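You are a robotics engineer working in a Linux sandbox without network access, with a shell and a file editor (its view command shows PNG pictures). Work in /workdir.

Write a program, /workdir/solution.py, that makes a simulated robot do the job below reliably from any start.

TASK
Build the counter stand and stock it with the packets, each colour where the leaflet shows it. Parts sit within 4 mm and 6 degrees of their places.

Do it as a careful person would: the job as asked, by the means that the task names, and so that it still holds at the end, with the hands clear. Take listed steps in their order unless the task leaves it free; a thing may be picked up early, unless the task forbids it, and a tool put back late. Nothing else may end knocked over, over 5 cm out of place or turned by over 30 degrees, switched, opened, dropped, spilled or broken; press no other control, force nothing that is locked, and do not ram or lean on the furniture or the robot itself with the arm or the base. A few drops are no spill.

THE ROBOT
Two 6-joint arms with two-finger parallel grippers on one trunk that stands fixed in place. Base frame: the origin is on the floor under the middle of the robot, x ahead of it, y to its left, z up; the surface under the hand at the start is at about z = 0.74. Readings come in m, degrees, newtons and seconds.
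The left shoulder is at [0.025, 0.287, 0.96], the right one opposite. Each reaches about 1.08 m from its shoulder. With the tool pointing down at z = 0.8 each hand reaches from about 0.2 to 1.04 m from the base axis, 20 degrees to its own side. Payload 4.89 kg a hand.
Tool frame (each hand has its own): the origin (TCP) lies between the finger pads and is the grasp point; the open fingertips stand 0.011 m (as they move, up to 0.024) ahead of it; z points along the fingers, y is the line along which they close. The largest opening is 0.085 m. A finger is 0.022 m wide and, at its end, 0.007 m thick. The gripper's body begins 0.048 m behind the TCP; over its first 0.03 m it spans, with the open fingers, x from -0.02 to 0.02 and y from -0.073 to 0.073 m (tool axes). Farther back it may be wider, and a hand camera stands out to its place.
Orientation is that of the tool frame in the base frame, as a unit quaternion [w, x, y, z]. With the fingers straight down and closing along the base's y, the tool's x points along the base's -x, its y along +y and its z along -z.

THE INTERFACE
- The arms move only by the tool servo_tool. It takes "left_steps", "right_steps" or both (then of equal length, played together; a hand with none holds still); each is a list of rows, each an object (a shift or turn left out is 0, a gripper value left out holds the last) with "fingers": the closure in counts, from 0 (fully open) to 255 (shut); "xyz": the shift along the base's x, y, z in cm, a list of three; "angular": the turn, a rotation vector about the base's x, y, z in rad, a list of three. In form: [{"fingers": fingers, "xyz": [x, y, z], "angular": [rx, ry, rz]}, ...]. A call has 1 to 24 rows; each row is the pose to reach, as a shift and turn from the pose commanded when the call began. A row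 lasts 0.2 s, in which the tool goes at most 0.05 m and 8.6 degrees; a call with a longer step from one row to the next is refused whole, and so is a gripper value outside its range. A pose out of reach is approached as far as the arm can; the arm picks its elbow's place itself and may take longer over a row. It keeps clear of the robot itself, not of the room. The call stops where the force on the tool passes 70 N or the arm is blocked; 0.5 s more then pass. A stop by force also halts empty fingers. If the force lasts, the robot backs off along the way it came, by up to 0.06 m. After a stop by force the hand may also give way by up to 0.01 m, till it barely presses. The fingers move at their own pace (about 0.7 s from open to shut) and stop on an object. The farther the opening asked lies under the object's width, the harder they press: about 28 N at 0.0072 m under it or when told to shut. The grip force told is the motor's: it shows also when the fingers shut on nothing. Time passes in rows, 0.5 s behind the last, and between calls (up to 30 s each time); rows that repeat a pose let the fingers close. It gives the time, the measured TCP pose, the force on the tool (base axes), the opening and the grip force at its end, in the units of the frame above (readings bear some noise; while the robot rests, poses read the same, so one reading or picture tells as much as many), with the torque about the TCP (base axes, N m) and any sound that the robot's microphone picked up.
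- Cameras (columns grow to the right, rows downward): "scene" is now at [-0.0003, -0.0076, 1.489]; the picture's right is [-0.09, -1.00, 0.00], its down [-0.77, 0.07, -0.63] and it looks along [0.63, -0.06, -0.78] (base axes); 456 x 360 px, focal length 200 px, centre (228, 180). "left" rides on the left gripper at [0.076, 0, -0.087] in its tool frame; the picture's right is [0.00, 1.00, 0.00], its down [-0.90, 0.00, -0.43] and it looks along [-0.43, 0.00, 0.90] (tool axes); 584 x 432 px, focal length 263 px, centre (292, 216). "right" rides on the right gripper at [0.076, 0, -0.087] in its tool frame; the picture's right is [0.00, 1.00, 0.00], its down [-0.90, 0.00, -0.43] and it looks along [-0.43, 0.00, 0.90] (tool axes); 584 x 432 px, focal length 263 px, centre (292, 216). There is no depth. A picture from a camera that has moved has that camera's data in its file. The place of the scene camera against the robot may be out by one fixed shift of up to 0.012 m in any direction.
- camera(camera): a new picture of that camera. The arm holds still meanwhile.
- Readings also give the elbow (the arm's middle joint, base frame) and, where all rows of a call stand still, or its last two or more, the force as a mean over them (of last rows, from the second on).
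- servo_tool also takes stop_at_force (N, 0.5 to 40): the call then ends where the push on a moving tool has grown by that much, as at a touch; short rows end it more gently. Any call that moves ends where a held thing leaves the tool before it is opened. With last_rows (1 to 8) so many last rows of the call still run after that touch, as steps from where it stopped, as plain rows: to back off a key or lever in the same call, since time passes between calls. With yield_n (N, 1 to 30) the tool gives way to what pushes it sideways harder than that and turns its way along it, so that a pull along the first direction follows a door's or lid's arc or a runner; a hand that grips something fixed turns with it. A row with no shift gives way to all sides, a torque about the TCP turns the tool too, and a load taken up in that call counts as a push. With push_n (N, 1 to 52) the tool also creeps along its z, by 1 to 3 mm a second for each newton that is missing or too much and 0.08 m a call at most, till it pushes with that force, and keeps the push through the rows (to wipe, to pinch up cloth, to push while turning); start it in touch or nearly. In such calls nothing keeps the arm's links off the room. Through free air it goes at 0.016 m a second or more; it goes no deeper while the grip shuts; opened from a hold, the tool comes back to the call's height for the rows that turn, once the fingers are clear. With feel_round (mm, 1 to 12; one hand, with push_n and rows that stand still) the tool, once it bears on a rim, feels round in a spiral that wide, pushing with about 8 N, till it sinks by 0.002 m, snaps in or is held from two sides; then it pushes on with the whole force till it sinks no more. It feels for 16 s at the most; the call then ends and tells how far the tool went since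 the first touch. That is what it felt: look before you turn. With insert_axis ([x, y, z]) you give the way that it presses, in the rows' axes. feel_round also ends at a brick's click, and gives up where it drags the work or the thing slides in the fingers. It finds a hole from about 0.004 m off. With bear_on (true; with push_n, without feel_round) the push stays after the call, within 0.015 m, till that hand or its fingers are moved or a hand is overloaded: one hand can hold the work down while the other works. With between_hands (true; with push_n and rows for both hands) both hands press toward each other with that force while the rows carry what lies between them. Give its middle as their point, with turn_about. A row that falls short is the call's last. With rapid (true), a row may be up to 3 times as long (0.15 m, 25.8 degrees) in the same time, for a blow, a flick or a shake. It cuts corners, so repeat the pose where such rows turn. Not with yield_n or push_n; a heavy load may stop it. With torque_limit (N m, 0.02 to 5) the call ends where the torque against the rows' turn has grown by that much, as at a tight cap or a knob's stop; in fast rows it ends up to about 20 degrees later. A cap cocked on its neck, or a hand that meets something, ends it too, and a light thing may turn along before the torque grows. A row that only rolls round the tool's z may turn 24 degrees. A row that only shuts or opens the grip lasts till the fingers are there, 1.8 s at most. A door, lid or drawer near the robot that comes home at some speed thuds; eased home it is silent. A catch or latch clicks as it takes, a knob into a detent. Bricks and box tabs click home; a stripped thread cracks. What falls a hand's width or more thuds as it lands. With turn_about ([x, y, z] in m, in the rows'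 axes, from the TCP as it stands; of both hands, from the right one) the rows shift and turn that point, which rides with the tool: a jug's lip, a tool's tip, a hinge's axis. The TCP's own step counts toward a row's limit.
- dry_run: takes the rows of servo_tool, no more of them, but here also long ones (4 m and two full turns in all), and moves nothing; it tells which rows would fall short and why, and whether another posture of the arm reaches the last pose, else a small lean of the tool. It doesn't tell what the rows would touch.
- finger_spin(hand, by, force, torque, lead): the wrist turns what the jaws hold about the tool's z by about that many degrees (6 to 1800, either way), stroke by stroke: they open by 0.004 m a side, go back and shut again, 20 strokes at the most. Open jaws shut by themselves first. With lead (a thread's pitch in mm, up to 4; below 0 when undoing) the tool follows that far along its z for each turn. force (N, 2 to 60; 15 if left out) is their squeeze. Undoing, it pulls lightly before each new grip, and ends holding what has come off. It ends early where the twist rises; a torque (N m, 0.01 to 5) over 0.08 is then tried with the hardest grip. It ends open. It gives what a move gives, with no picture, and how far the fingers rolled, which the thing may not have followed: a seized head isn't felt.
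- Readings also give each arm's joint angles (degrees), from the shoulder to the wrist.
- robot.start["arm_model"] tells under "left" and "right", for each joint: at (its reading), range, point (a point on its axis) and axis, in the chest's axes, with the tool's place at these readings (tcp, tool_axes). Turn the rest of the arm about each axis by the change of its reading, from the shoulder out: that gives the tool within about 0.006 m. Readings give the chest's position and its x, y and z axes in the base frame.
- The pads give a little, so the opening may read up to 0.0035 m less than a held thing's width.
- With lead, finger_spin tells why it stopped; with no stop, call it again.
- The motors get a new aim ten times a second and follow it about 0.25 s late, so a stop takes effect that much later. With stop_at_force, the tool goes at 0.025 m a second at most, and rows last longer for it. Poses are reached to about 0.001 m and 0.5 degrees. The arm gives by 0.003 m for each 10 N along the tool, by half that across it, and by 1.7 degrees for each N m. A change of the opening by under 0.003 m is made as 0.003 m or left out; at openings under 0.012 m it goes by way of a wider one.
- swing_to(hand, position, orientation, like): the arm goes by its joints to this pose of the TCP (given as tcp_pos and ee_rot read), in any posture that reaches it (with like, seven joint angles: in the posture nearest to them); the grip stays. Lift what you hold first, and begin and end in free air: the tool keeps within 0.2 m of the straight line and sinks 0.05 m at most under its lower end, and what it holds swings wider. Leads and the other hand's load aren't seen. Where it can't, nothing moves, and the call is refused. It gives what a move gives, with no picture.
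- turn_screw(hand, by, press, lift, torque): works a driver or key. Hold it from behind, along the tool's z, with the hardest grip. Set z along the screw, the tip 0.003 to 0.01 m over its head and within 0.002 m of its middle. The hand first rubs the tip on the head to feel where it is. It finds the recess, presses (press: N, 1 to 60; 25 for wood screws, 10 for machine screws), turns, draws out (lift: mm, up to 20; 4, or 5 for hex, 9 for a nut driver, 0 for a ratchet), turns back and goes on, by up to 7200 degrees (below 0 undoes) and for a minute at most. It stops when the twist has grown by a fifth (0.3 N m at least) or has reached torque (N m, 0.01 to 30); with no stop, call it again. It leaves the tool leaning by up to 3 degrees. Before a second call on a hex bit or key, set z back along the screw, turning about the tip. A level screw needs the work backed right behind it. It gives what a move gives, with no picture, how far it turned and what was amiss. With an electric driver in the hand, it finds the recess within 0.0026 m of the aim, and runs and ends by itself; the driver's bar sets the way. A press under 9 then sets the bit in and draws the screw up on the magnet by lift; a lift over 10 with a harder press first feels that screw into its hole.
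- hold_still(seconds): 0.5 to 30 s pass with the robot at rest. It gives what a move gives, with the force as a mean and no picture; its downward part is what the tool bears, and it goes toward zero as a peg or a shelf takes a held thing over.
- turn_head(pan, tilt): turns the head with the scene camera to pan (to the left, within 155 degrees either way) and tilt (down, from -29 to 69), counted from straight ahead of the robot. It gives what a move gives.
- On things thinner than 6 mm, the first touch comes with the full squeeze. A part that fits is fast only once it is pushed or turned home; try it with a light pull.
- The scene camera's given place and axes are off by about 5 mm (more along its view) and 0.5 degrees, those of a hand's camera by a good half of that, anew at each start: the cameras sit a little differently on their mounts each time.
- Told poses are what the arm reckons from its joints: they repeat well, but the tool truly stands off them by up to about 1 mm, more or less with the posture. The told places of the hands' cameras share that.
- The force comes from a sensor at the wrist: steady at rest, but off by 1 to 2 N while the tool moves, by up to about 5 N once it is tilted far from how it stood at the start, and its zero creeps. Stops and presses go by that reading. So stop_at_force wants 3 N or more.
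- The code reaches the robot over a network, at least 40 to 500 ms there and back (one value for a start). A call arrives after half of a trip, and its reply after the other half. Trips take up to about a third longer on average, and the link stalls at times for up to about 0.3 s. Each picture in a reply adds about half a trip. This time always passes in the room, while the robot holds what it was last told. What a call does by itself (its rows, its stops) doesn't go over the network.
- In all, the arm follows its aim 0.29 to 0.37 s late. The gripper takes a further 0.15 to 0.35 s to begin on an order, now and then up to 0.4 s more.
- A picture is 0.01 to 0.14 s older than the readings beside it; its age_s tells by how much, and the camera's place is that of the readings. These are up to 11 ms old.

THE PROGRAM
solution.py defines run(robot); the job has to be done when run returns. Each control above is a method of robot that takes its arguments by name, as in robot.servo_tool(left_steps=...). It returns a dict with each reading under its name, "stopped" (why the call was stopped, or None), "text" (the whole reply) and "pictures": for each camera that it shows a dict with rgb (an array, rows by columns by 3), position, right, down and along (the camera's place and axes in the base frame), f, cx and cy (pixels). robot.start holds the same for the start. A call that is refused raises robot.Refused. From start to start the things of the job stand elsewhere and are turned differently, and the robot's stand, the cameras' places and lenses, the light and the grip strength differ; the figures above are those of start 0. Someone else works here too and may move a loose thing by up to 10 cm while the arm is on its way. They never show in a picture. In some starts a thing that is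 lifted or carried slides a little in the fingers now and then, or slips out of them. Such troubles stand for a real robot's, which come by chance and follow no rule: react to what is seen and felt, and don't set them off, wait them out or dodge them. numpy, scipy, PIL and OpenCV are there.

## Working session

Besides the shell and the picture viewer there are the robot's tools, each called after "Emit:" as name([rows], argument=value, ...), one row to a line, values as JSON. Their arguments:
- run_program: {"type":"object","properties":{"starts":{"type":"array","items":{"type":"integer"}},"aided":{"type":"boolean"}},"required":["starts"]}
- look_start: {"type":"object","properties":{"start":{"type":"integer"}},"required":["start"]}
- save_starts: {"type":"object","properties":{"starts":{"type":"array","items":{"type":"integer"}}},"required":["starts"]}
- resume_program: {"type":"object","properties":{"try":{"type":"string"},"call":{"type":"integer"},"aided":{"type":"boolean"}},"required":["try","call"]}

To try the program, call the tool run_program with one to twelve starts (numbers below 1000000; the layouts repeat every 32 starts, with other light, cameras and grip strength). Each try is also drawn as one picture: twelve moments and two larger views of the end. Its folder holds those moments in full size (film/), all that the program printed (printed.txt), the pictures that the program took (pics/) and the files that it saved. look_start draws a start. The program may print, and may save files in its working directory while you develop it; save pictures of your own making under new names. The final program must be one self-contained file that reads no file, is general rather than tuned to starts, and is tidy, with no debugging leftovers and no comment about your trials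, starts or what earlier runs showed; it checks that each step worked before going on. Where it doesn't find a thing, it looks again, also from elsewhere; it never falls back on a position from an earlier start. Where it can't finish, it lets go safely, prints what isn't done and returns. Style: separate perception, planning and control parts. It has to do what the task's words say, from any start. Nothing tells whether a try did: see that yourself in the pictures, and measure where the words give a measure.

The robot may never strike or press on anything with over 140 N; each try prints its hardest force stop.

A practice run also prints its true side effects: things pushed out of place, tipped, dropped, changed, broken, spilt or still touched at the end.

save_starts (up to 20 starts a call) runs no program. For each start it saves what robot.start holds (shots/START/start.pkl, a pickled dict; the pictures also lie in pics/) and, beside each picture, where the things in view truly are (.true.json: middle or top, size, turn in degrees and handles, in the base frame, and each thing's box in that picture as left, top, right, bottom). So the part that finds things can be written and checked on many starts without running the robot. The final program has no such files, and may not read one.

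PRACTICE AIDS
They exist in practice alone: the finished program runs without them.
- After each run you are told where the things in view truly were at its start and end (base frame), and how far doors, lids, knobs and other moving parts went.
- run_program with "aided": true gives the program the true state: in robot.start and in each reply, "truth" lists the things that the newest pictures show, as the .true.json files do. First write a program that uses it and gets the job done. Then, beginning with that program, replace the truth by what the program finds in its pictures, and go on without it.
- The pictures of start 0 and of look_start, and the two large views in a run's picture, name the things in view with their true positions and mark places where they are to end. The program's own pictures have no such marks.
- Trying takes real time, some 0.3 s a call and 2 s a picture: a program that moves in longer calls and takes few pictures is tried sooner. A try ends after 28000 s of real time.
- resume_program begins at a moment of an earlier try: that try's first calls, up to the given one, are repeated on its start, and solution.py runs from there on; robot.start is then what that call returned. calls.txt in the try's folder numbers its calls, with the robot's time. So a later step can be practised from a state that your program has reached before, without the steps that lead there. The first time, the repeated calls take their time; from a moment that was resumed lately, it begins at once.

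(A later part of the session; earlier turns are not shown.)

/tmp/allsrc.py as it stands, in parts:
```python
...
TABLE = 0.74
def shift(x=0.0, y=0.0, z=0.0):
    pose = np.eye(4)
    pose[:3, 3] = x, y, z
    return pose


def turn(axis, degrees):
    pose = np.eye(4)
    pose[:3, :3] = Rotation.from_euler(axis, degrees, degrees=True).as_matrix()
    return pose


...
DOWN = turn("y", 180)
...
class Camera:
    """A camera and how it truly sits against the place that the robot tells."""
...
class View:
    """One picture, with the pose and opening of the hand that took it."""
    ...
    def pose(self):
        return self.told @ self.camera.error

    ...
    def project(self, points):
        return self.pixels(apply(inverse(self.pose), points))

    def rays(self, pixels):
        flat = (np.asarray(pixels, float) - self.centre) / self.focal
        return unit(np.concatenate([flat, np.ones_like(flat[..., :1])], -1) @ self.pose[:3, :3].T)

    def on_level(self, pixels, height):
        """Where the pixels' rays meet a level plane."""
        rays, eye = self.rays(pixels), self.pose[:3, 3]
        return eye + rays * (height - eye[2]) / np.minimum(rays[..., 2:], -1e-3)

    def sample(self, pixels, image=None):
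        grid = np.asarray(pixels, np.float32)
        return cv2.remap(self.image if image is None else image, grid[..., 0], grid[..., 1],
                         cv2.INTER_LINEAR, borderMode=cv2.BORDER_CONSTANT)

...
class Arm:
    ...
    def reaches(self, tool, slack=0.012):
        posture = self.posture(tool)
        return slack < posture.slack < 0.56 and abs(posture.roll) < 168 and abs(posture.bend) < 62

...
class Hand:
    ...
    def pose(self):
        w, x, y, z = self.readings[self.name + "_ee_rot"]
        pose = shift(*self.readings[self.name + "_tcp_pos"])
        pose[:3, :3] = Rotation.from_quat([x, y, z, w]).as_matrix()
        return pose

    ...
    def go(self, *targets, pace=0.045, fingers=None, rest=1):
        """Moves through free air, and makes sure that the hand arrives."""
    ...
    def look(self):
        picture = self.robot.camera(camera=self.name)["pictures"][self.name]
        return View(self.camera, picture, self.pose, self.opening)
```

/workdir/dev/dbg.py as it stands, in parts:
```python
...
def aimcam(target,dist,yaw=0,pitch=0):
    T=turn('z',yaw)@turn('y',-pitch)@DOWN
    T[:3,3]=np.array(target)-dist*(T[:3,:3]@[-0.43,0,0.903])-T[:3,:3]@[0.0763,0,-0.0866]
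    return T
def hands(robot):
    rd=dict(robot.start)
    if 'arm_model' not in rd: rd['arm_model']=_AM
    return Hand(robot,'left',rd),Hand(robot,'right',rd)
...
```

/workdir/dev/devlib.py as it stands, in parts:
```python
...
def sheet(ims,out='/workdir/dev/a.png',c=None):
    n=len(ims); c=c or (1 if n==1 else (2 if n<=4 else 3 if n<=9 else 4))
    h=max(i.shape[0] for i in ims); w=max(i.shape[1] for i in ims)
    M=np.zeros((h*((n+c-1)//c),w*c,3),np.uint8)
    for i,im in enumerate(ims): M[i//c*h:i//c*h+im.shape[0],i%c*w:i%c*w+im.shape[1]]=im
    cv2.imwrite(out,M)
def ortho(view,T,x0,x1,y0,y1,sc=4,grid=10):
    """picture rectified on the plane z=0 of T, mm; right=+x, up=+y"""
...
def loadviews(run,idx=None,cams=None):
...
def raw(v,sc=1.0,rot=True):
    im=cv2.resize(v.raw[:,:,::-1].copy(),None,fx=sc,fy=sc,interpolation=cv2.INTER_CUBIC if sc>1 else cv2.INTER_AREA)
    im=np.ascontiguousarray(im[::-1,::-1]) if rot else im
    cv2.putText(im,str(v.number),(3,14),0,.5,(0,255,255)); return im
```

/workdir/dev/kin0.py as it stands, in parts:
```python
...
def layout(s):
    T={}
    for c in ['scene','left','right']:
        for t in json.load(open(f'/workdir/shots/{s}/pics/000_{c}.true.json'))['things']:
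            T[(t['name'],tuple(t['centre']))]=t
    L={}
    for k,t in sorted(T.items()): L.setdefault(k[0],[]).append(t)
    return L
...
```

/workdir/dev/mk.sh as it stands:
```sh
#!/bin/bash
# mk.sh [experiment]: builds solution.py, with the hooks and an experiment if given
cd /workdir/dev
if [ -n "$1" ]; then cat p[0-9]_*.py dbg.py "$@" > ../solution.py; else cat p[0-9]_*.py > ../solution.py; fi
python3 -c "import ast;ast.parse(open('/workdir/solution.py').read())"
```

```bash
cd /workdir && cat dev/e4.py dev/kin0.py && cat > /tmp/a.py <<'E'
exec(open('/workdir/dev/devlib.py').read())
V,c=loadviews(11)
sheet([raw(V[i]) for i in sorted(V)])
E
python3 /tmp/a.py; cat runs/011_start14/printed.txt | head -50; cat shots/14/pics/*scene.true.json | head -c 5000
```

```text
def run(robot):
    L,R=hands(robot)
    L.go(shift(0.5,0.35,1.02)@DOWN)
    R.go(aimcam([0.88,-0.53,0.81],0.2,0,30)); R.look()
    R.go(aimcam([0.88,-0.42,0.86],0.33,0,30)); R.look()
    R.go(aimcam([0.8,-0.5,0.8],0.45,-50,20)); R.look()
    R.go(shift(0.55,-0.3,1.1)@DOWN); R.look()
    L.go(shift(0.55,0.2,1.1)@DOWN); L.look()
    R.go(shift(0.55,-0.5,1.1)@DOWN)
    L.go(shift(0.55,0.15,0.95)@turn('z',90)@DOWN,fingers=counts_for(0.03))
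    R.go(aimcam([0.55,0.15,1.0],0.36,90,62)); R.look()
    L.go(shift(0.55,0.15,0.95)@DOWN); R.look()
    L.go(shift(0.55,0.15,0.95)@turn('z',-90)@DOWN,fingers=0); R.look()
    R.go(aimcam([0.55,0.15,1.08],0.5,90,62)); R.look()
    print([ (t['name'],t['centre'],t['size']) for v in (L.look(),) for t in v.truth if 'tray' in t['name']])
import numpy as np, pickle, json
from scipy.spatial.transform import Rotation as Rot
from explib import *
def layout(s):
    T={}
    for c in ['scene','left','right']:
        for t in json.load(open(f'/workdir/shots/{s}/pics/000_{c}.true.json'))['things']:
            T[(t['name'],tuple(t['centre']))]=t
    L={}
    for k,t in sorted(T.items()): L.setdefault(k[0],[]).append(t)
    return L
def margin(h,p,R=DOWN):
    s=1 if h=='left' else -1
    S=np.array([0.06,0.42*s,0.96]); z=R[:,2]
    W=np.array(p)-0.242*z-S
    r=np.hypot(W[0],W[1]); a=np.arctan2(W[1],W[0])+s*np.arcsin(0.134/r)
    n=np.array([-np.sin(a),np.cos(a),0]); u=np.cross(z,n); u/=np.linalg.norm(u)
    V=W-0.1*u; V-=n*(V@n)
    return 0.817-np.linalg.norm(V)
if __name__=='__main__':
    m=pickle.load(open('/workdir/shots/0/start.pkl','rb'))['arm_model']['right']
    P=np.array(m['point']);A=np.array(m['axis']);n=A[1]
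    f=lambda v:np.linalg.norm(v-n*(v@n))
    print('a2',f(P[3]-P[1]),'a3',f(P[4]-P[3]),'d4',(P[6]-P[0])@n,'d5',(P[6]-P[5])@A[5],'d6',P[5][2]-m['tcp'][2])
    for s in range(32):
        L=layout(s); b=L['stand base'][0]; B=Rz(b['yaw']+90); c=np.array(b['centre'][:2]+[0])
        w=lambda x,y,z:c+B@[x,y,z]
        def mm(p): return '%4.0f/%-4.0f'%(1000*margin('left',p),1000*margin('right',p))
        sd=sorted(L['stepped side'],key=lambda t:t['centre'][1])[0]['centre']
        sh=sorted(L['pocket shelf'],key=lambda t:t['centre'][1])
        hd=L['header sign'][0]['centre']
        print('%2d'%s,'side',mm([sd[0]+.015,sd[1],.87]),mm(w(.035,.117,.87)),mm(w(.035,-.117,.87)),
          'shelf',mm(sh[0]['centre'][:2]+[.8]),mm(sh[1]['centre'][:2]+[.8]),mm(w(-.018,0,.86)),mm(w(.058,0,.89)),
          'post',mm([sd[0]+.15,sd[1]+.04,.9]),mm(w(.115,.085,.92)),mm(w(.115,-.085,.92)),'head',mm(hd[:2]+[.83]),mm(w(.115,0,.96)),'pk',mm(w(.058,.069,.89)))
   [view 0 right]
   [view 1 right]
   [view 2 right]
   [view 3 right]
   [view 4 left]
   [view 5 right]
   [view 6 right]
   [view 7 right]
   [view 8 right]
   [view 9 left]
[]
{"time_s": 0.0, "things": [{"name": "stand base", "centre": [0.655, -0.115, 0.761], "size": [0.266, 0.27, 0.042], "yaw": -90.0, "tilt": 0, "foot_top_z": [0.74, 0.782], "box": [205, 167, 260, 212]}, {"name": "stepped side", "centre": [0.61, 0.337, 0.791], "size": [0.006, 0.152, 0.095], "yaw": -90.0, "tilt": 0, "foot_top_z": [0.744, 0.839], "box": [140, 184, 148, 216]}, {"name": "pocket shelf", "centre": [0.67, 0.213, 0.751], "size": [0.254, 0.074, 0.015], "yaw": 0.0, "tilt": 0, "foot_top_z": [0.744, 0.759], "box": [161, 175, 179, 213]}, {"name": "sign post", "centre": [0.76, 0.337, 0.81], "size": [0.012, 0.012, 0.133], "yaw": -90.0, "tilt": 0, "foot_top_z": [0.744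, 0.877], "box": [142, 166, 151, 182]}, {"name": "stepped side", "centre": [0.61, 0.297, 0.791], "size": [0.006, 0.152, 0.095], "yaw": -90.0, "tilt": 0, "foot_top_z": [0.744, 0.839], "box": [148, 183, 156, 215]}, {"name": "pocket shelf", "centre": [0.67, 0.11, 0.751], "size": [0.254, 0.074, 0.015], "yaw": 0.0, "tilt": 0, "foot_top_z": [0.744, 0.759], "box": [182, 174, 197, 210]}, {"name": "sign post", "centre": [0.76, 0.297, 0.81], "size": [0.012, 0.012, 0.133], "yaw": -90.0, "tilt": 0, "foot_top_z": [0.744, 0.877], "box": [150, 166, 158, 181]}, {"name": "header sign", "centre": [0.805, -0.415, 0.774], "size": [0.22, 0.014, 0.06], "yaw": -90.0, "tilt": 0, "foot_top_z": [0.744, 0.804], "box": [256, 157, 292, 168]}, {"name": "shop packet", "centre": [0.462, -0.422, 0.749], "size": [0.058, 0.06, 0.017], "yaw": 116.0, "tilt": 0, "foot_top_z": [0.74, 0.757], "box": [290, 205, 304, 216]}, {"name": "shop packet", "centre": [0.729, -0.329, 0.753], "size": [0.058, 0.06, 0.017], "yaw": -90.0, "tilt": 0, "foot_top_z": [0.744, 0.761], "box": [259, 171, 268, 179]}, {"name": "shop packet", "centre": [0.565, -0.414, 0.753], "size": [0.058, 0.06, 0.017], "yaw": -85.0, "tilt": 0, "foot_top_z": [0.744, 0.761], "box": [284, 191, 293, 199]}, {"name": "shop packet", "centre": [0.647, -0.499, 0.753], "size": [0.058, 0.06, 0.017], "yaw": -95.0, "tilt": 0, "foot_top_z": [0.744, 0.761], "box": [292, 178, 303, 186]}, {"name": "shop packet", "centre": [0.565, -0.329, 0.753], "size": [0.058, 0.06, 0.017], "yaw": -90.0, "tilt": 0, "foot_top_z": [0.744, 0.761], "box": [268, 192, 278, 199]}, {"name": "shop packet", "centre": [0.647, -0.414, 0.753], "size": [0.058, 0.06, 0.017], "yaw": -85.0, "tilt": 0, "foot_top_z": [0.744, 0.761], "box": [279, 179, 289, 187]}, {"name": "shop packet", "centre": [0.729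, -0.499, 0.753], "size": [0.058, 0.06, 0.017], "yaw": -95.0, "tilt": 0, "foot_top_z": [0.744, 0.761], "box": [287, 169, 296, 176]}, {"name": "shop packet", "centre": [0.647, -0.329, 0.753], "size": [0.058, 0.06, 0.017], "yaw": -90.0, "tilt": 0, "foot_top_z": [0.744, 0.761], "box": [262, 181, 272, 189]}]}
```

View /workdir/dev/a.png

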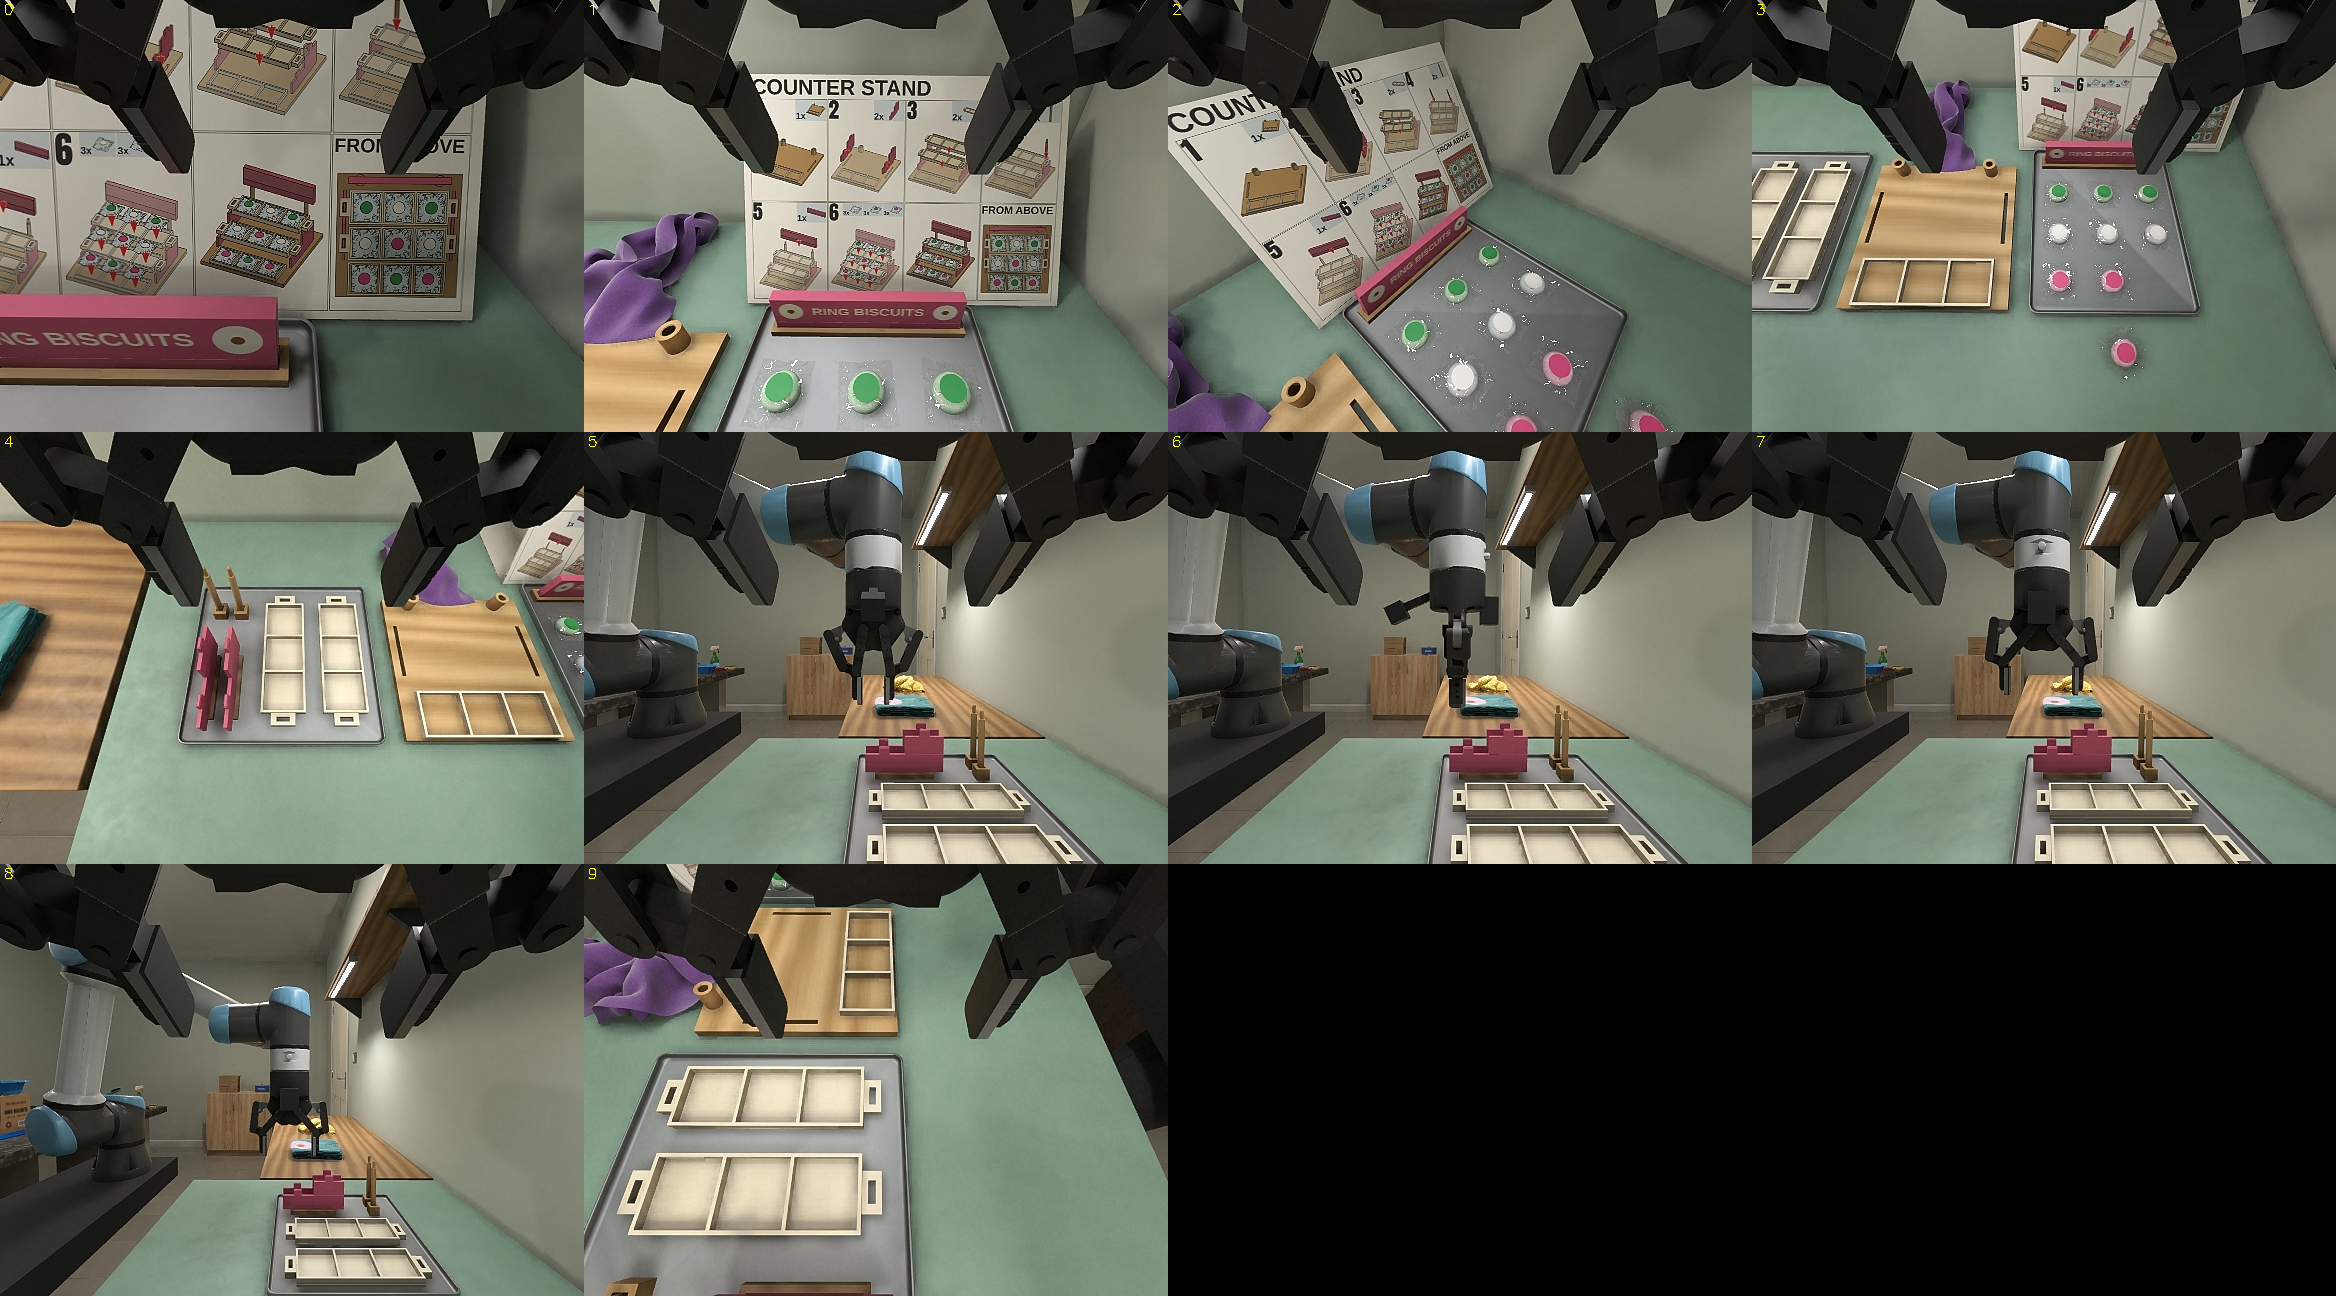

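```bash
cd /workdir && cat > /tmp/a.py <<'E'
exec(open('/workdir/dev/devlib.py').read())
V,c=loadviews(11)
# plane through the left tool: right=+x world, up=+z
T=shift(0.55,0.15,0.95)@turn('x',90)
ims=[]
for i in (5,6,7):
    v=V[i]; v.image=np.clip((v.image/255)**0.55*255,0,255)
    ims.append(ortho(v,T,-130,130,-40,260,sc=2.6,grid=10))
sheet(ims,c=3)
def P(i,u,w): return np.array([583-u,431-w],float)
def tri(a,b):
    A=np.zeros((3,3));B=np.zeros(3)
    for v,p in (a,b):
        r=v.rays(p); M=np.eye(3)-np.outer(r,r); A+=M; B+=M@v.pose[:3,3]
    return np.linalg.solve(A,B)
print('leaflet bottom l',V[1].on_level(P(1,748-584,303),0.74),'r',V[1].on_level(P(1,1058-584,305),0.74), V[0].on_level(P(0,473,319),0.74))
print('leaflet top r',tri((V[1],P(1,1068-584,76)),(V[2],P(2,1442-1168,43))))
print('table right edge',V[3].on_level(P(3,2240-1752,140),0.74),V[3].on_level(P(3,2335-1752,310),0.74), V[1].on_level(P(1,1063-584,265),0.74),V[1].on_level(P(1,1167-584,385),0.74))
print('table back edge',V[4].on_level(P(4,200,522-432),0.74),V[4].on_level(P(4,470,522-432),0.74))
print('table left edge',V[4].on_level(P(4,150,580-432),0.74),V[4].on_level(P(4,70,860-432),0.74))
print('packet tray',[V[3].on_level(P(3,u-1752,w),0.766) for u,w in ((2030,313),(2200,313),(2034,152))])
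print('parts tray',[V[4].on_level(P(4,u,w-432),0.766) for u,w in ((178,744),(385,744),(365,588),(205,588))])
print('wall shelf', tri((V[5],P(5,912-584,547-432)),(V[8],P(8,326,998-864))),tri((V[5],P(5,951-584,547-432)),(V[8],P(8,362,998-864))))
E
python3 /tmp/a.py
```

```text
leaflet bottom l [ 0.84 -0.24  0.74] r [ 0.84 -0.67  0.74] [ 0.84 -0.67  0.74]
leaflet top r [ 0.97 -0.65  1.01]
table right edge [ 0.87 -0.73  0.74] [ 0.52 -0.77  0.74] [ 0.92 -0.72  0.74] [ 0.74 -0.73  0.74]
table back edge [1.03 0.42 0.74] [ 1.03 -0.23  0.74]
table left edge [0.85 0.5  0.74] [0.37 0.5  0.74]
packet tray [array([ 0.51, -0.28,  0.77]), array([ 0.51, -0.54,  0.77]), array([ 0.81, -0.28,  0.77])]
parts tray [array([0.51, 0.37, 0.77]), array([0.51, 0.06, 0.77]), array([0.81, 0.05, 0.77]), array([0.8 , 0.37, 0.77])]
wall shelf [0.8  1.54 1.6 ] [1.05 1.55 1.6 ]
```

View /workdir/dev/a.png

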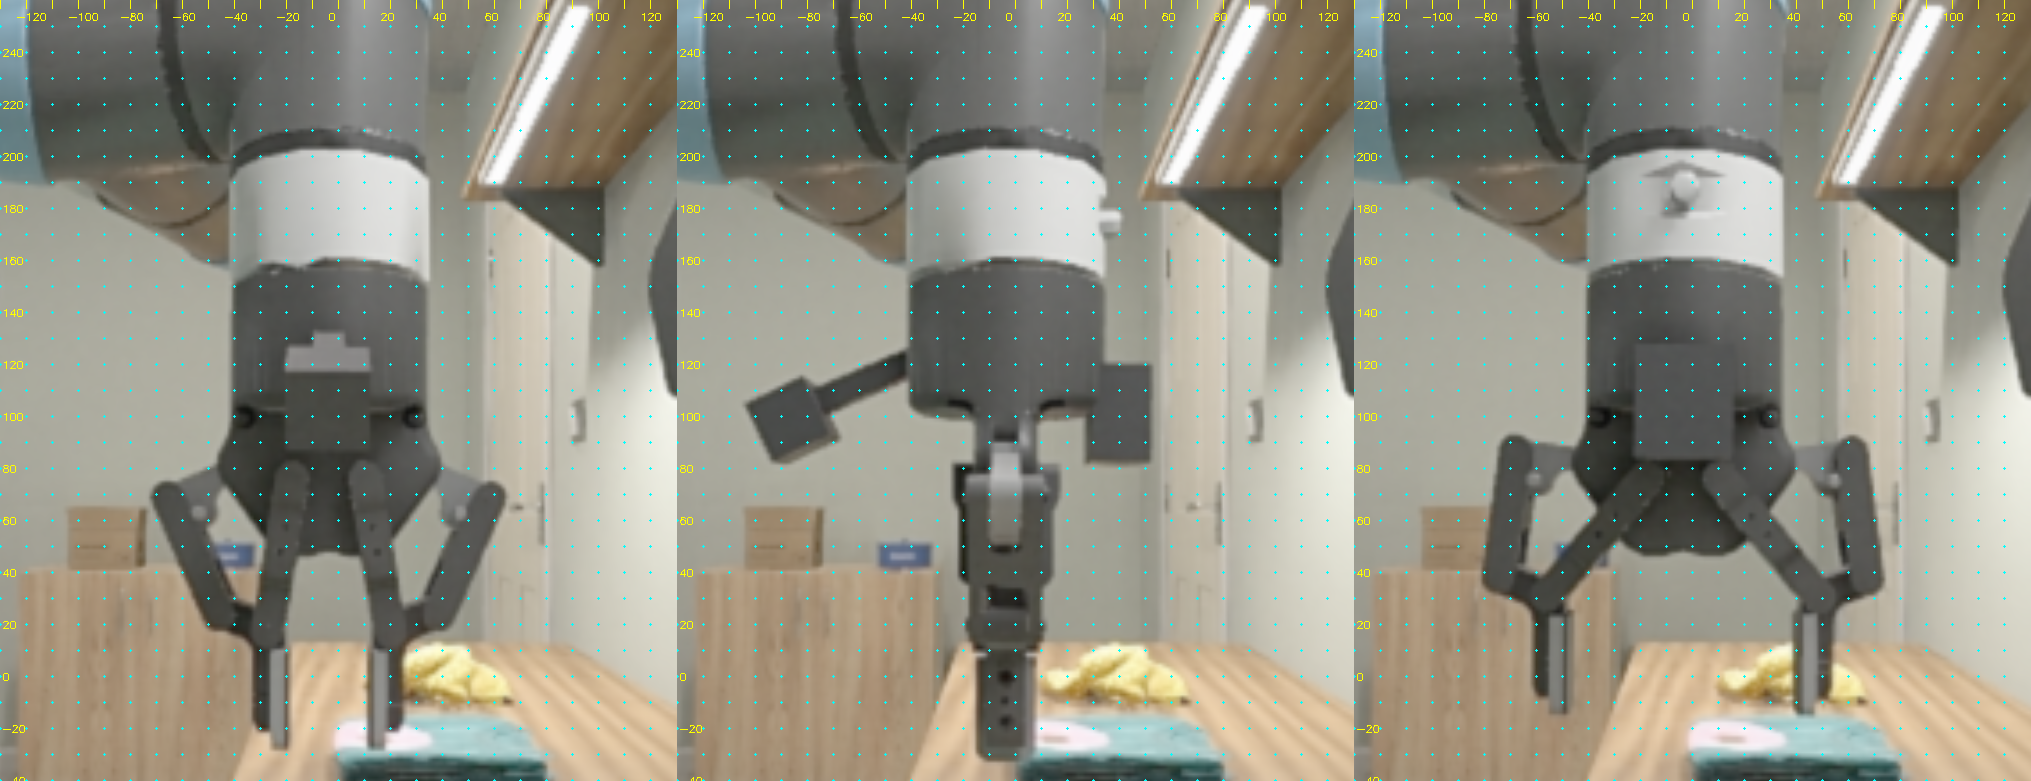

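```bash
cd /workdir && cat > /tmp/a.py <<'E'
exec(open('/workdir/dev/devlib.py').read())
sys.path.insert(0,'/workdir/dev'); from kin0 import layout
ims=[]
for s in range(32):
    st=pickle.load(open(f'shots/{s}/start.pkl','rb')); L=layout(s)
    v=View(Camera('scene'),st['pictures']['scene'])
    h=L['header sign'][0]['centre']; b=L['stand base'][0]['centre']
    xs=np.arange(0.1,1.3,0.004); ys=np.arange(-1.0,0.9,0.004); X,Y=np.meshgrid(xs,ys,indexing='ij')
    o=v.sample(v.project(np.stack([X,Y,0*X+.74],-1)))
    g=((o[...,1]>1.12*o[...,0])&(o[...,1]>1.05*o[...,2])&(o[...,1]>40)).astype(np.uint8)
    g=cv2.morphologyEx(g,cv2.MORPH_OPEN,np.ones((3,3)))
    n,lab,stt,_=cv2.connectedComponentsWithStats(g); big=np.isin(lab,[i for i in range(1,n) if stt[i,4]>300])
    r=cv2.minAreaRect(np.c_[X[big],Y[big]].astype(np.float32)*1000); bp=cv2.boxPoints(r)
    print(s,'hdr',h[:2],L['header sign'][0]['yaw'],'base',b[:2],L['stand base'][0]['yaw'],'table',np.round(bp[np.argsort(bp[:,1])]).astype(int).tolist(),'L',np.round(st['left_tcp_pos'],2),'R',np.round(st['right_tcp_pos'],2))
    if s in (0,3,8,9,12,28): ims.append(np.clip(o,0,255).astype(np.uint8)[::-1,::-1,::-1])
sheet(ims)
E
python3 /tmp/a.py
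```

```text
0 hdr [0.805, -0.415] -90.0 base [0.655, -0.115] -90.0 table [[236, -728], [1036, -728], [236, 896], [1036, 896]] L [0.54 0.15 1.03] R [ 0.57 -0.41  1.08]
1 hdr [0.805, -0.365] -90.0 base [0.663, -0.065] -88.0 table [[1026, -675], [218, -661], [1047, 544], [239, 558]] L [0.65 0.16 1.  ] R [ 0.52 -0.21  0.99]
2 hdr [0.855, -0.415] -90.0 base [0.717, -0.114] -95.0 table [[1110, -727], [278, -722], [1119, 895], [287, 899]] L [0.55 0.11 1.  ] R [ 0.56 -0.4   1.01]
3 hdr [0.905, -0.315] -90.0 base [0.755, -0.015] -90.0 table [[944, -785], [262, -607], [1352, 774], [671, 953]] L [0.59 0.27 1.02] R [ 0.53 -0.19  1.09]
4 hdr [0.755, -0.365] -90.0 base [0.615, -0.066] -88.0 table [[188, -684], [984, -684], [984, 824], [188, 824]] L [0.67 0.28 1.03] R [ 0.54 -0.26  1.01]
5 hdr [0.755, -0.315] -90.0 base [0.612, -0.025] -92.0 table [[180, -632], [968, -632], [968, 588], [180, 588]] L [0.6  0.29 1.06] R [ 0.53 -0.17  1.03]
6 hdr [0.905, -0.465] -90.0 base [0.755, -0.165] -90.0 table [[1111, -797], [316, -789], [1123, 424], [329, 432]] L [0.62 0.21 1.01] R [ 0.66 -0.34  0.98]
7 hdr [0.805, -0.365] -90.0 base [0.655, -0.065] -90.0 table [[1014, -681], [220, -673], [1027, 532], [234, 541]] L [0.64 0.19 0.98] R [ 0.65 -0.4   1.07]
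8 hdr [0.955, -0.265] -90.0 base [0.805, 0.048] -90.0 table [[372, -596], [1212, -596], [1212, 660], [372, 660]] L [0.4  0.63 1.01] R [ 0.53 -0.17  1.08]
9 hdr [0.905, -0.515] -90.0 base [0.768, -0.216] -94.0 table [[1101, -823], [311, -819], [1106, 401], [316, 404]] L [0.55 0.09 1.05] R [ 0.54 -0.38  1.01]
10 hdr [0.755, -0.365] -90.0 base [0.605, -0.065] -90.0 table [[963, -690], [171, -677], [984, 535], [192, 548]] L [0.58 0.25 0.98] R [ 0.62 -0.34  1.07]
11 hdr [0.805, -0.515] -90.0 base [0.655, -0.215] -90.0 table [[236, -804], [1024, -804], [1024, 408], [236, 408]] L [0.55 0.09 1.07] R [ 0.6  -0.47  0.99]
12 hdr [0.905, -0.365] -90.0 base [0.758, -0.059] -92.0 table [[320, -680], [1124, -680], [1124, 896], [320, 896]] L [0.54 0.16 1.02] R [ 0.68 -0.38  1.02]
13 hdr [0.805, -0.415] -90.0 base [0.662, -0.12] -92.0 table [[234, -724], [1054, -719], [227, 520], [1047, 524]] L [0.65 0.21 0.99] R [ 0.63 -0.34  1.07]
14 hdr [0.805, -0.415] -90.0 base [0.655, -0.115] -90.0 table [[220, -732], [1028, -732], [1028, 496], [220, 496]] L [0.61 0.19 1.02] R [ 0.59 -0.35  0.99]
15 hdr [0.805, -0.315] -90.0 base [0.663, -0.027] -90.0 table [[228, -620], [1032, -620], [1032, 616], [228, 616]] L [0.53 0.19 1.09] R [ 0.6  -0.23  1.08]
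16 hdr [0.755, -0.465] -90.0 base [0.605, -0.154] -90.0 table [[188, -784], [1000, -784], [1000, 456], [188, 456]] L [0.55 0.11 1.06] R [ 0.65 -0.38  1.03]
17 hdr [0.855, -0.315] -90.0 base [0.714, -0.015] -90.0 table [[272, -643], [1092, -640], [267, 613], [1087, 617]] L [0.52 0.21 1.  ] R [ 0.57 -0.19  1.04]
18 hdr [0.805, -0.465] -90.0 base [0.655, -0.165] -90.0 table [[1016, -802], [214, -787], [1040, 447], [238, 463]] L [0.54 0.15 1.07] R [ 0.49 -0.35  1.01]
19 hdr [0.805, -0.365] -90.0 base [0.667, -0.068] -92.0 table [[224, -668], [1024, -668], [1024, 896], [224, 896]] L [0.57 0.28 1.04] R [ 0.63 -0.29  1.03]
20 hdr [0.805, -0.415] -90.0 base [0.655, -0.115] -90.0 table [[226, -732], [1016, -727], [219, 488], [1009, 492]] L [0.59 0.2  0.98] R [ 0.66 -0.37  1.09]
21 hdr [0.805, -0.415] -90.0 base [0.655, -0.115] -90.0 table [[1016, -755], [230, -736], [1055, 877], [269, 896]] L [0.54 0.14 0.99] R [ 0.57 -0.28  1.03]
22 hdr [0.743, -0.365] -88.0 base [0.615, -0.067] -87.0 table [[187, -688], [989, -674], [166, 542], [968, 556]] L [0.63 0.22 0.98] R [ 0.7  -0.35  1.  ]
23 hdr [0.755, -0.515] -90.0 base [0.61, -0.229] -91.0 table [[188, -844], [1004, -844], [1004, 408], [188, 408]] L [0.65 0.14 1.02] R [ 0.46 -0.37  1.01]
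24 hdr [0.805, -0.365] -90.0 base [0.655, -0.065] -90.0 table [[1034, -693], [226, -685], [1047, 532], [239, 540]] L [0.6  0.17 1.02] R [ 0.63 -0.4   1.07]
25 hdr [0.805, -0.415] -90.0 base [0.655, -0.115] -90.0 table [[224, -736], [1016, -736], [224, 480], [1016, 480]] L [0.66 0.25 1.05] R [ 0.57 -0.29  1.02]
26 hdr [0.84, -0.313] -89.0 base [0.705, -0.015] -90.0 table [[1095, -653], [266, -648], [1102, 595], [273, 600]] L [0.69 0.25 1.03] R [ 0.68 -0.35  1.06]
27 hdr [0.805, -0.415] -90.0 base [0.655, -0.115] -90.0 table [[1051, -732], [235, -724], [1067, 893], [251, 902]] L [0.55 0.12 1.06] R [ 0.58 -0.35  1.01]
28 hdr [0.905, -0.515] -90.0 base [0.755, -0.215] -90.0 table [[1098, -837], [295, -823], [1121, 393], [318, 408]] L [0.6  0.1  1.06] R [ 0.48 -0.43  0.99]
29 hdr [0.805, -0.415] -90.0 base [0.655, -0.115] -90.0 table [[236, -732], [1032, -732], [1032, 896], [236, 896]] L [0.53 0.19 1.04] R [ 0.56 -0.36  1.05]
30 hdr [0.855, -0.465] -90.0 base [0.705, -0.165] -90.0 table [[272, -772], [1080, -772], [272, 464], [1080, 464]] L [0.64 0.08 0.99] R [ 0.68 -0.4   1.05]
31 hdr [0.855, -0.415] -90.0 base [0.705, -0.115] -90.0 table [[268, -716], [1076, -716], [268, 500], [1076, 500]] L [0.58 0.12 1.05] R [ 0.57 -0.39  1.05]
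```

View /workdir/dev/a.png

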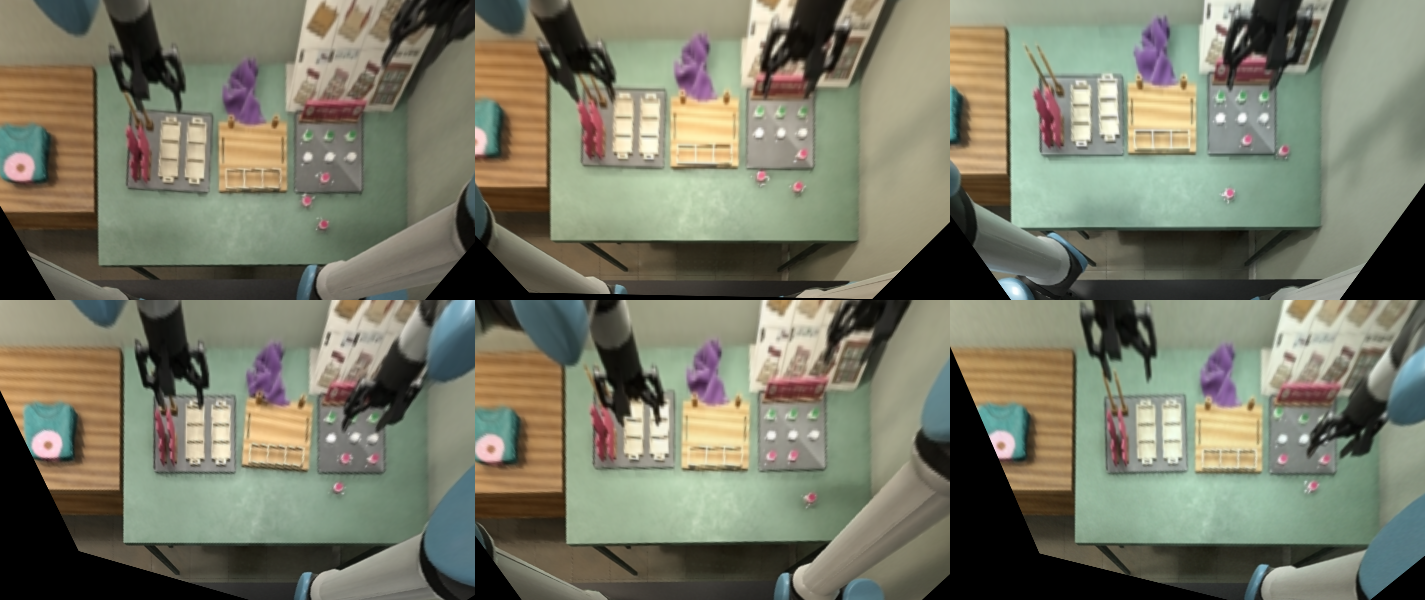

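```bash
cd /workdir && cat dev/e3.py && cat > /tmp/a.py <<'E'
exec(open('/workdir/dev/devlib.py').read())
V,c=loadviews(10)
print(sorted(V))
sheet([raw(V[i]) for i in sorted(V)][:9])
E
python3 /tmp/a.py
```

```text
def tr(robot,H,near):
    v=H.look()
    c=[t for t in v.truth if t['name']=='shop packet']
    t=min(c,key=lambda t:np.hypot(t['centre'][0]-near[0],t['centre'][1]-near[1])); print('   truth',t['centre'],t['yaw'],t['tilt'],t['size'],{k:x for k,x in t.items() if k not in('centre','yaw','tilt','size','name','box')})
def run(robot):
    L,R=hands(robot)
    L.go(shift(0.5,0.35,1.02)@DOWN)
    P=[0.462,-0.422,0.749]
    R.go(aimcam(P,0.16,0,-25)); tr(robot,R,P)
    R.go(aimcam(P,0.16,0,0)); R.look()
    R.go(aimcam(P,0.16,90,30)); R.look()
    R.go(aimcam([0.565,-0.329,0.753],0.16,0,-25)); R.look()
    R.go(aimcam([0.565,-0.329,0.753],0.16,90,35)); R.look()
    # touch flange and top
    Q=np.array([0.565,-0.329])
    for dx in (-0.06,-0.035,0.0):
        T=shift(Q[0]+dx*(1 if dx>-0.05 else -0.7),Q[1],0.744+0.024)@DOWN
        if dx<-0.05: T=shift(0.5,-0.3,0.74+0.024)@DOWN
        R.go(moved(T,z=0.06),moved(T,z=0.025),fingers=255); 
        R.play([moved(T,z=0.025-0.002*i) for i in range(1,16)],stop_at_force=3); say(R,'touch %.3f'%dx)
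        R.go(moved(T,z=0.06))
    tr(robot,R,Q)
    # close on the flange edges
    T=shift(*Q,0.744+0.020)@DOWN
    R.go(moved(T,z=0.05),fingers=counts_for(0.075)); R.go(T,pace=0.01)
    for w in (66,60,56,52,48,44,40,36):
        R.set_fingers(counts_for(w*MM),2); say(R,'close %d'%w)
        if R.readings['right_finger_force']>5: break
    R.look()
    R.go(moved(T,z=0.05),pace=0.01); say(R); tr(robot,R,Q)
    R.go(T,pace=0.01); R.set_fingers(counts_for(0.075)); R.go(moved(T,z=0.08)); tr(robot,R,Q)
    Q=np.array([0.647,-0.329])
    T=shift(*Q,0.744+0.024)@DOWN
    R.go(moved(T,z=0.05),fingers=counts_for(0.048)); R.go(moved(T,z=0.02))
    R.play([moved(T,z=0.02-0.002*i) for i in range(1,13)],stop_at_force=3); say(R,'down')
    R.go(moved(R.aim,z=0.0015))
    for w in (44,41,38,35,32,29):
        R.set_fingers(counts_for(w*MM),2); say(R,'close %d'%w)
        if R.readings['right_finger_force']>5: break
    R.look()
    R.go(moved(T,z=0.05),pace=0.01); say(R); tr(robot,R,Q)
    S=shift(0.5,-0.1,0.95)@DOWN
    R.go(S); L.go(aimcam([0.5,-0.1,0.925],0.17,-90,62)); L.look()
    L.go(shift(0.5,0.35,1.02)@DOWN)
    R.go(aimcam([0.88,-0.47,0.83],0.2,0,35)); R.look()
[0, 1, 2, 3, 4, 5, 6, 7, 8, 9]
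```

View /workdir/dev/a.png

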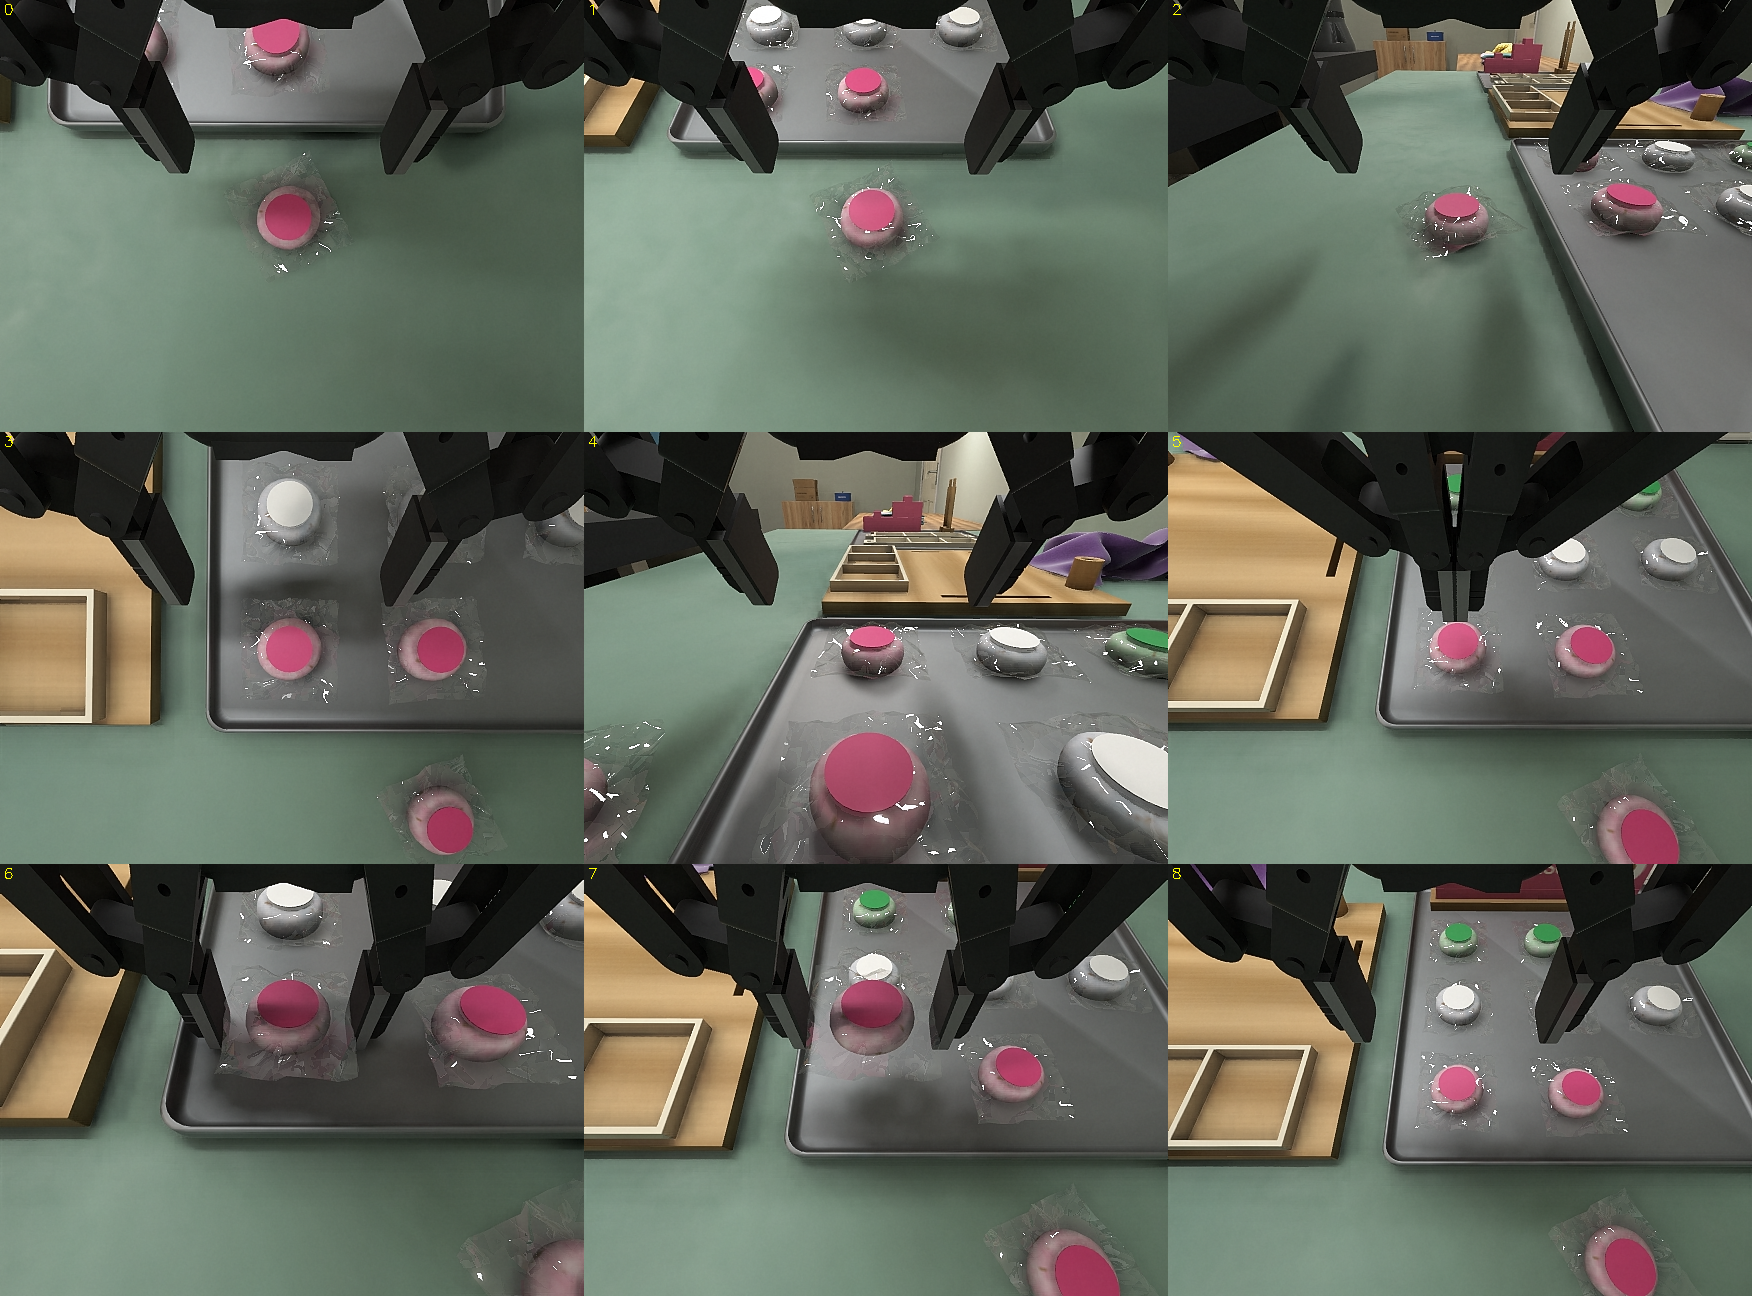

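```bash
cd /workdir && cat > dev/p4_find.py <<'E'


# =====================================================================================
# Perception, second part: finding things.
# =====================================================================================

def level_grid(x0, x1, y0, y1, z, step):
    xs, ys = np.meshgrid(np.arange(x0, x1, step), np.arange(y0, y1, step), indexing="ij")
    return np.stack([xs, ys, np.full_like(xs, z)], -1)


def find_table(view):
    """The green table top, as its lowest and highest x and y."""
    grid = level_grid(0.1, 1.4, -1.1, 1.0, TABLE, 0.005)
    red, green, blue = np.moveaxis(view.sample(view.project(grid)), -1, 0)
    mask = ((green > 1.12 * red) & (green > 1.05 * blue) & (green > 40)).astype(np.uint8)
    _, labels, stats, _ = cv2.connectedComponentsWithStats(
        cv2.morphologyEx(mask, cv2.MORPH_OPEN, np.ones((3, 3))))
    areas = stats[:, cv2.CC_STAT_AREA] * (np.arange(len(stats)) > 0)
    top = grid[np.isin(labels, np.flatnonzero(areas > 0.12 * areas.max()))]
    return np.percentile(top[:, :2], [0.3, 99.7], axis=0)
E
cat > /tmp/a.py <<'E'
exec(open('/workdir/dev/devlib.py').read())
sys.path.insert(0,'/workdir/dev'); from kin0 import layout
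for s in range(32):
    st=pickle.load(open(f'shots/{s}/start.pkl','rb')); L=layout(s)
    v=View(Camera('scene'),st['pictures']['scene'])
    h=L['header sign'][0]['centre']
    t=find_table(v); print(s,np.round((t-h[:2])*1000).ravel())
E
python3 /tmp/a.py
```

```text
0 [-570. -310.  205.  915.]
1 [-575. -300.  220.  910.]
2 [-570. -305.  225.  915.]
3 [-575. -315.  200. 1305.]
4 [-560. -315.  225.  900.]
5 [-575. -315.  210.  900.]
6 [-580. -320.  210.  890.]
7 [-575. -305.  205.  895.]
8 [-580. -323.  250.  920.]
9 [-590. -295.  165.  915.]
10 [-570. -315.  215.  900.]
11 [-570. -290.  210.  920.]
12 [-580. -315.  175.  885.]
13 [-570. -295.  230.  930.]
14 [-580. -305.  210.  905.]
15 [-575. -300.  225.  925.]
16 [-565. -310.  240.  915.]
17 [-580. -320.  225.  920.]
18 [-570. -305.  220.  915.]
19 [-580. -300.  215.  925.]
20 [-580. -310.  200.  900.]
21 [-560. -325.   70. 1290.]
22 [-563. -305.  222.  910.]
23 [-565. -315.  240.  920.]
24 [-570. -320.  215.  890.]
25 [-580. -320.  200.  890.]
26 [-570. -332.  240.  903.]
27 [-560. -310.  240.  915.]
28 [-595. -305.  200.  910.]
29 [-565. -315.  215. 1295.]
30 [-580. -305.  220.  925.]
31 [-585. -300.  205.  910.]
```

```bash
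cd /workdir && cat > dev/e5.py <<'E'
def run(robot):
    L,R=hands(robot)
    x0,y0=find_table(View(Camera('scene'),robot.start['pictures']['scene']))[0]
    def lk(dx,dy): return shift(min(x0+dx,0.73),y0+dy,1.07)@DOWN
    L.go(lk(0.37,1.02)); a=L.look()
    R.go(lk(0.48,0.52)); b=R.look()
    R.go(lk(0.35,0.33)); c=R.look()
    L.go(lk(0.48,0.82)); d=L.look()
    L.go(shift(0.5,0.45,1.05)@DOWN)
    T={(t['name'],tuple(t['centre'])):t for v in (a,b,c,d) for t in v.truth}.values()
    h=[t for t in T if t['name']=='header sign'][0]['centre']
    R.go(aimcam([h[0]+0.06,h[1]-0.17,0.8],0.3,-15,20)); R.look()
    P=sorted([t for t in T if t['name']=='shop packet'],key=lambda t:t['centre'][0])
    for t in P[:3]+[P[4],P[7]]:
        for d,p in ((0.17,-25),(0.16,5)):
            g=aimcam(t['centre'],d,0,p)
            if R.arm.reaches(g): R.go(g); R.look()
E
dev/mk.sh e5.py
```

```text
(no output)
```

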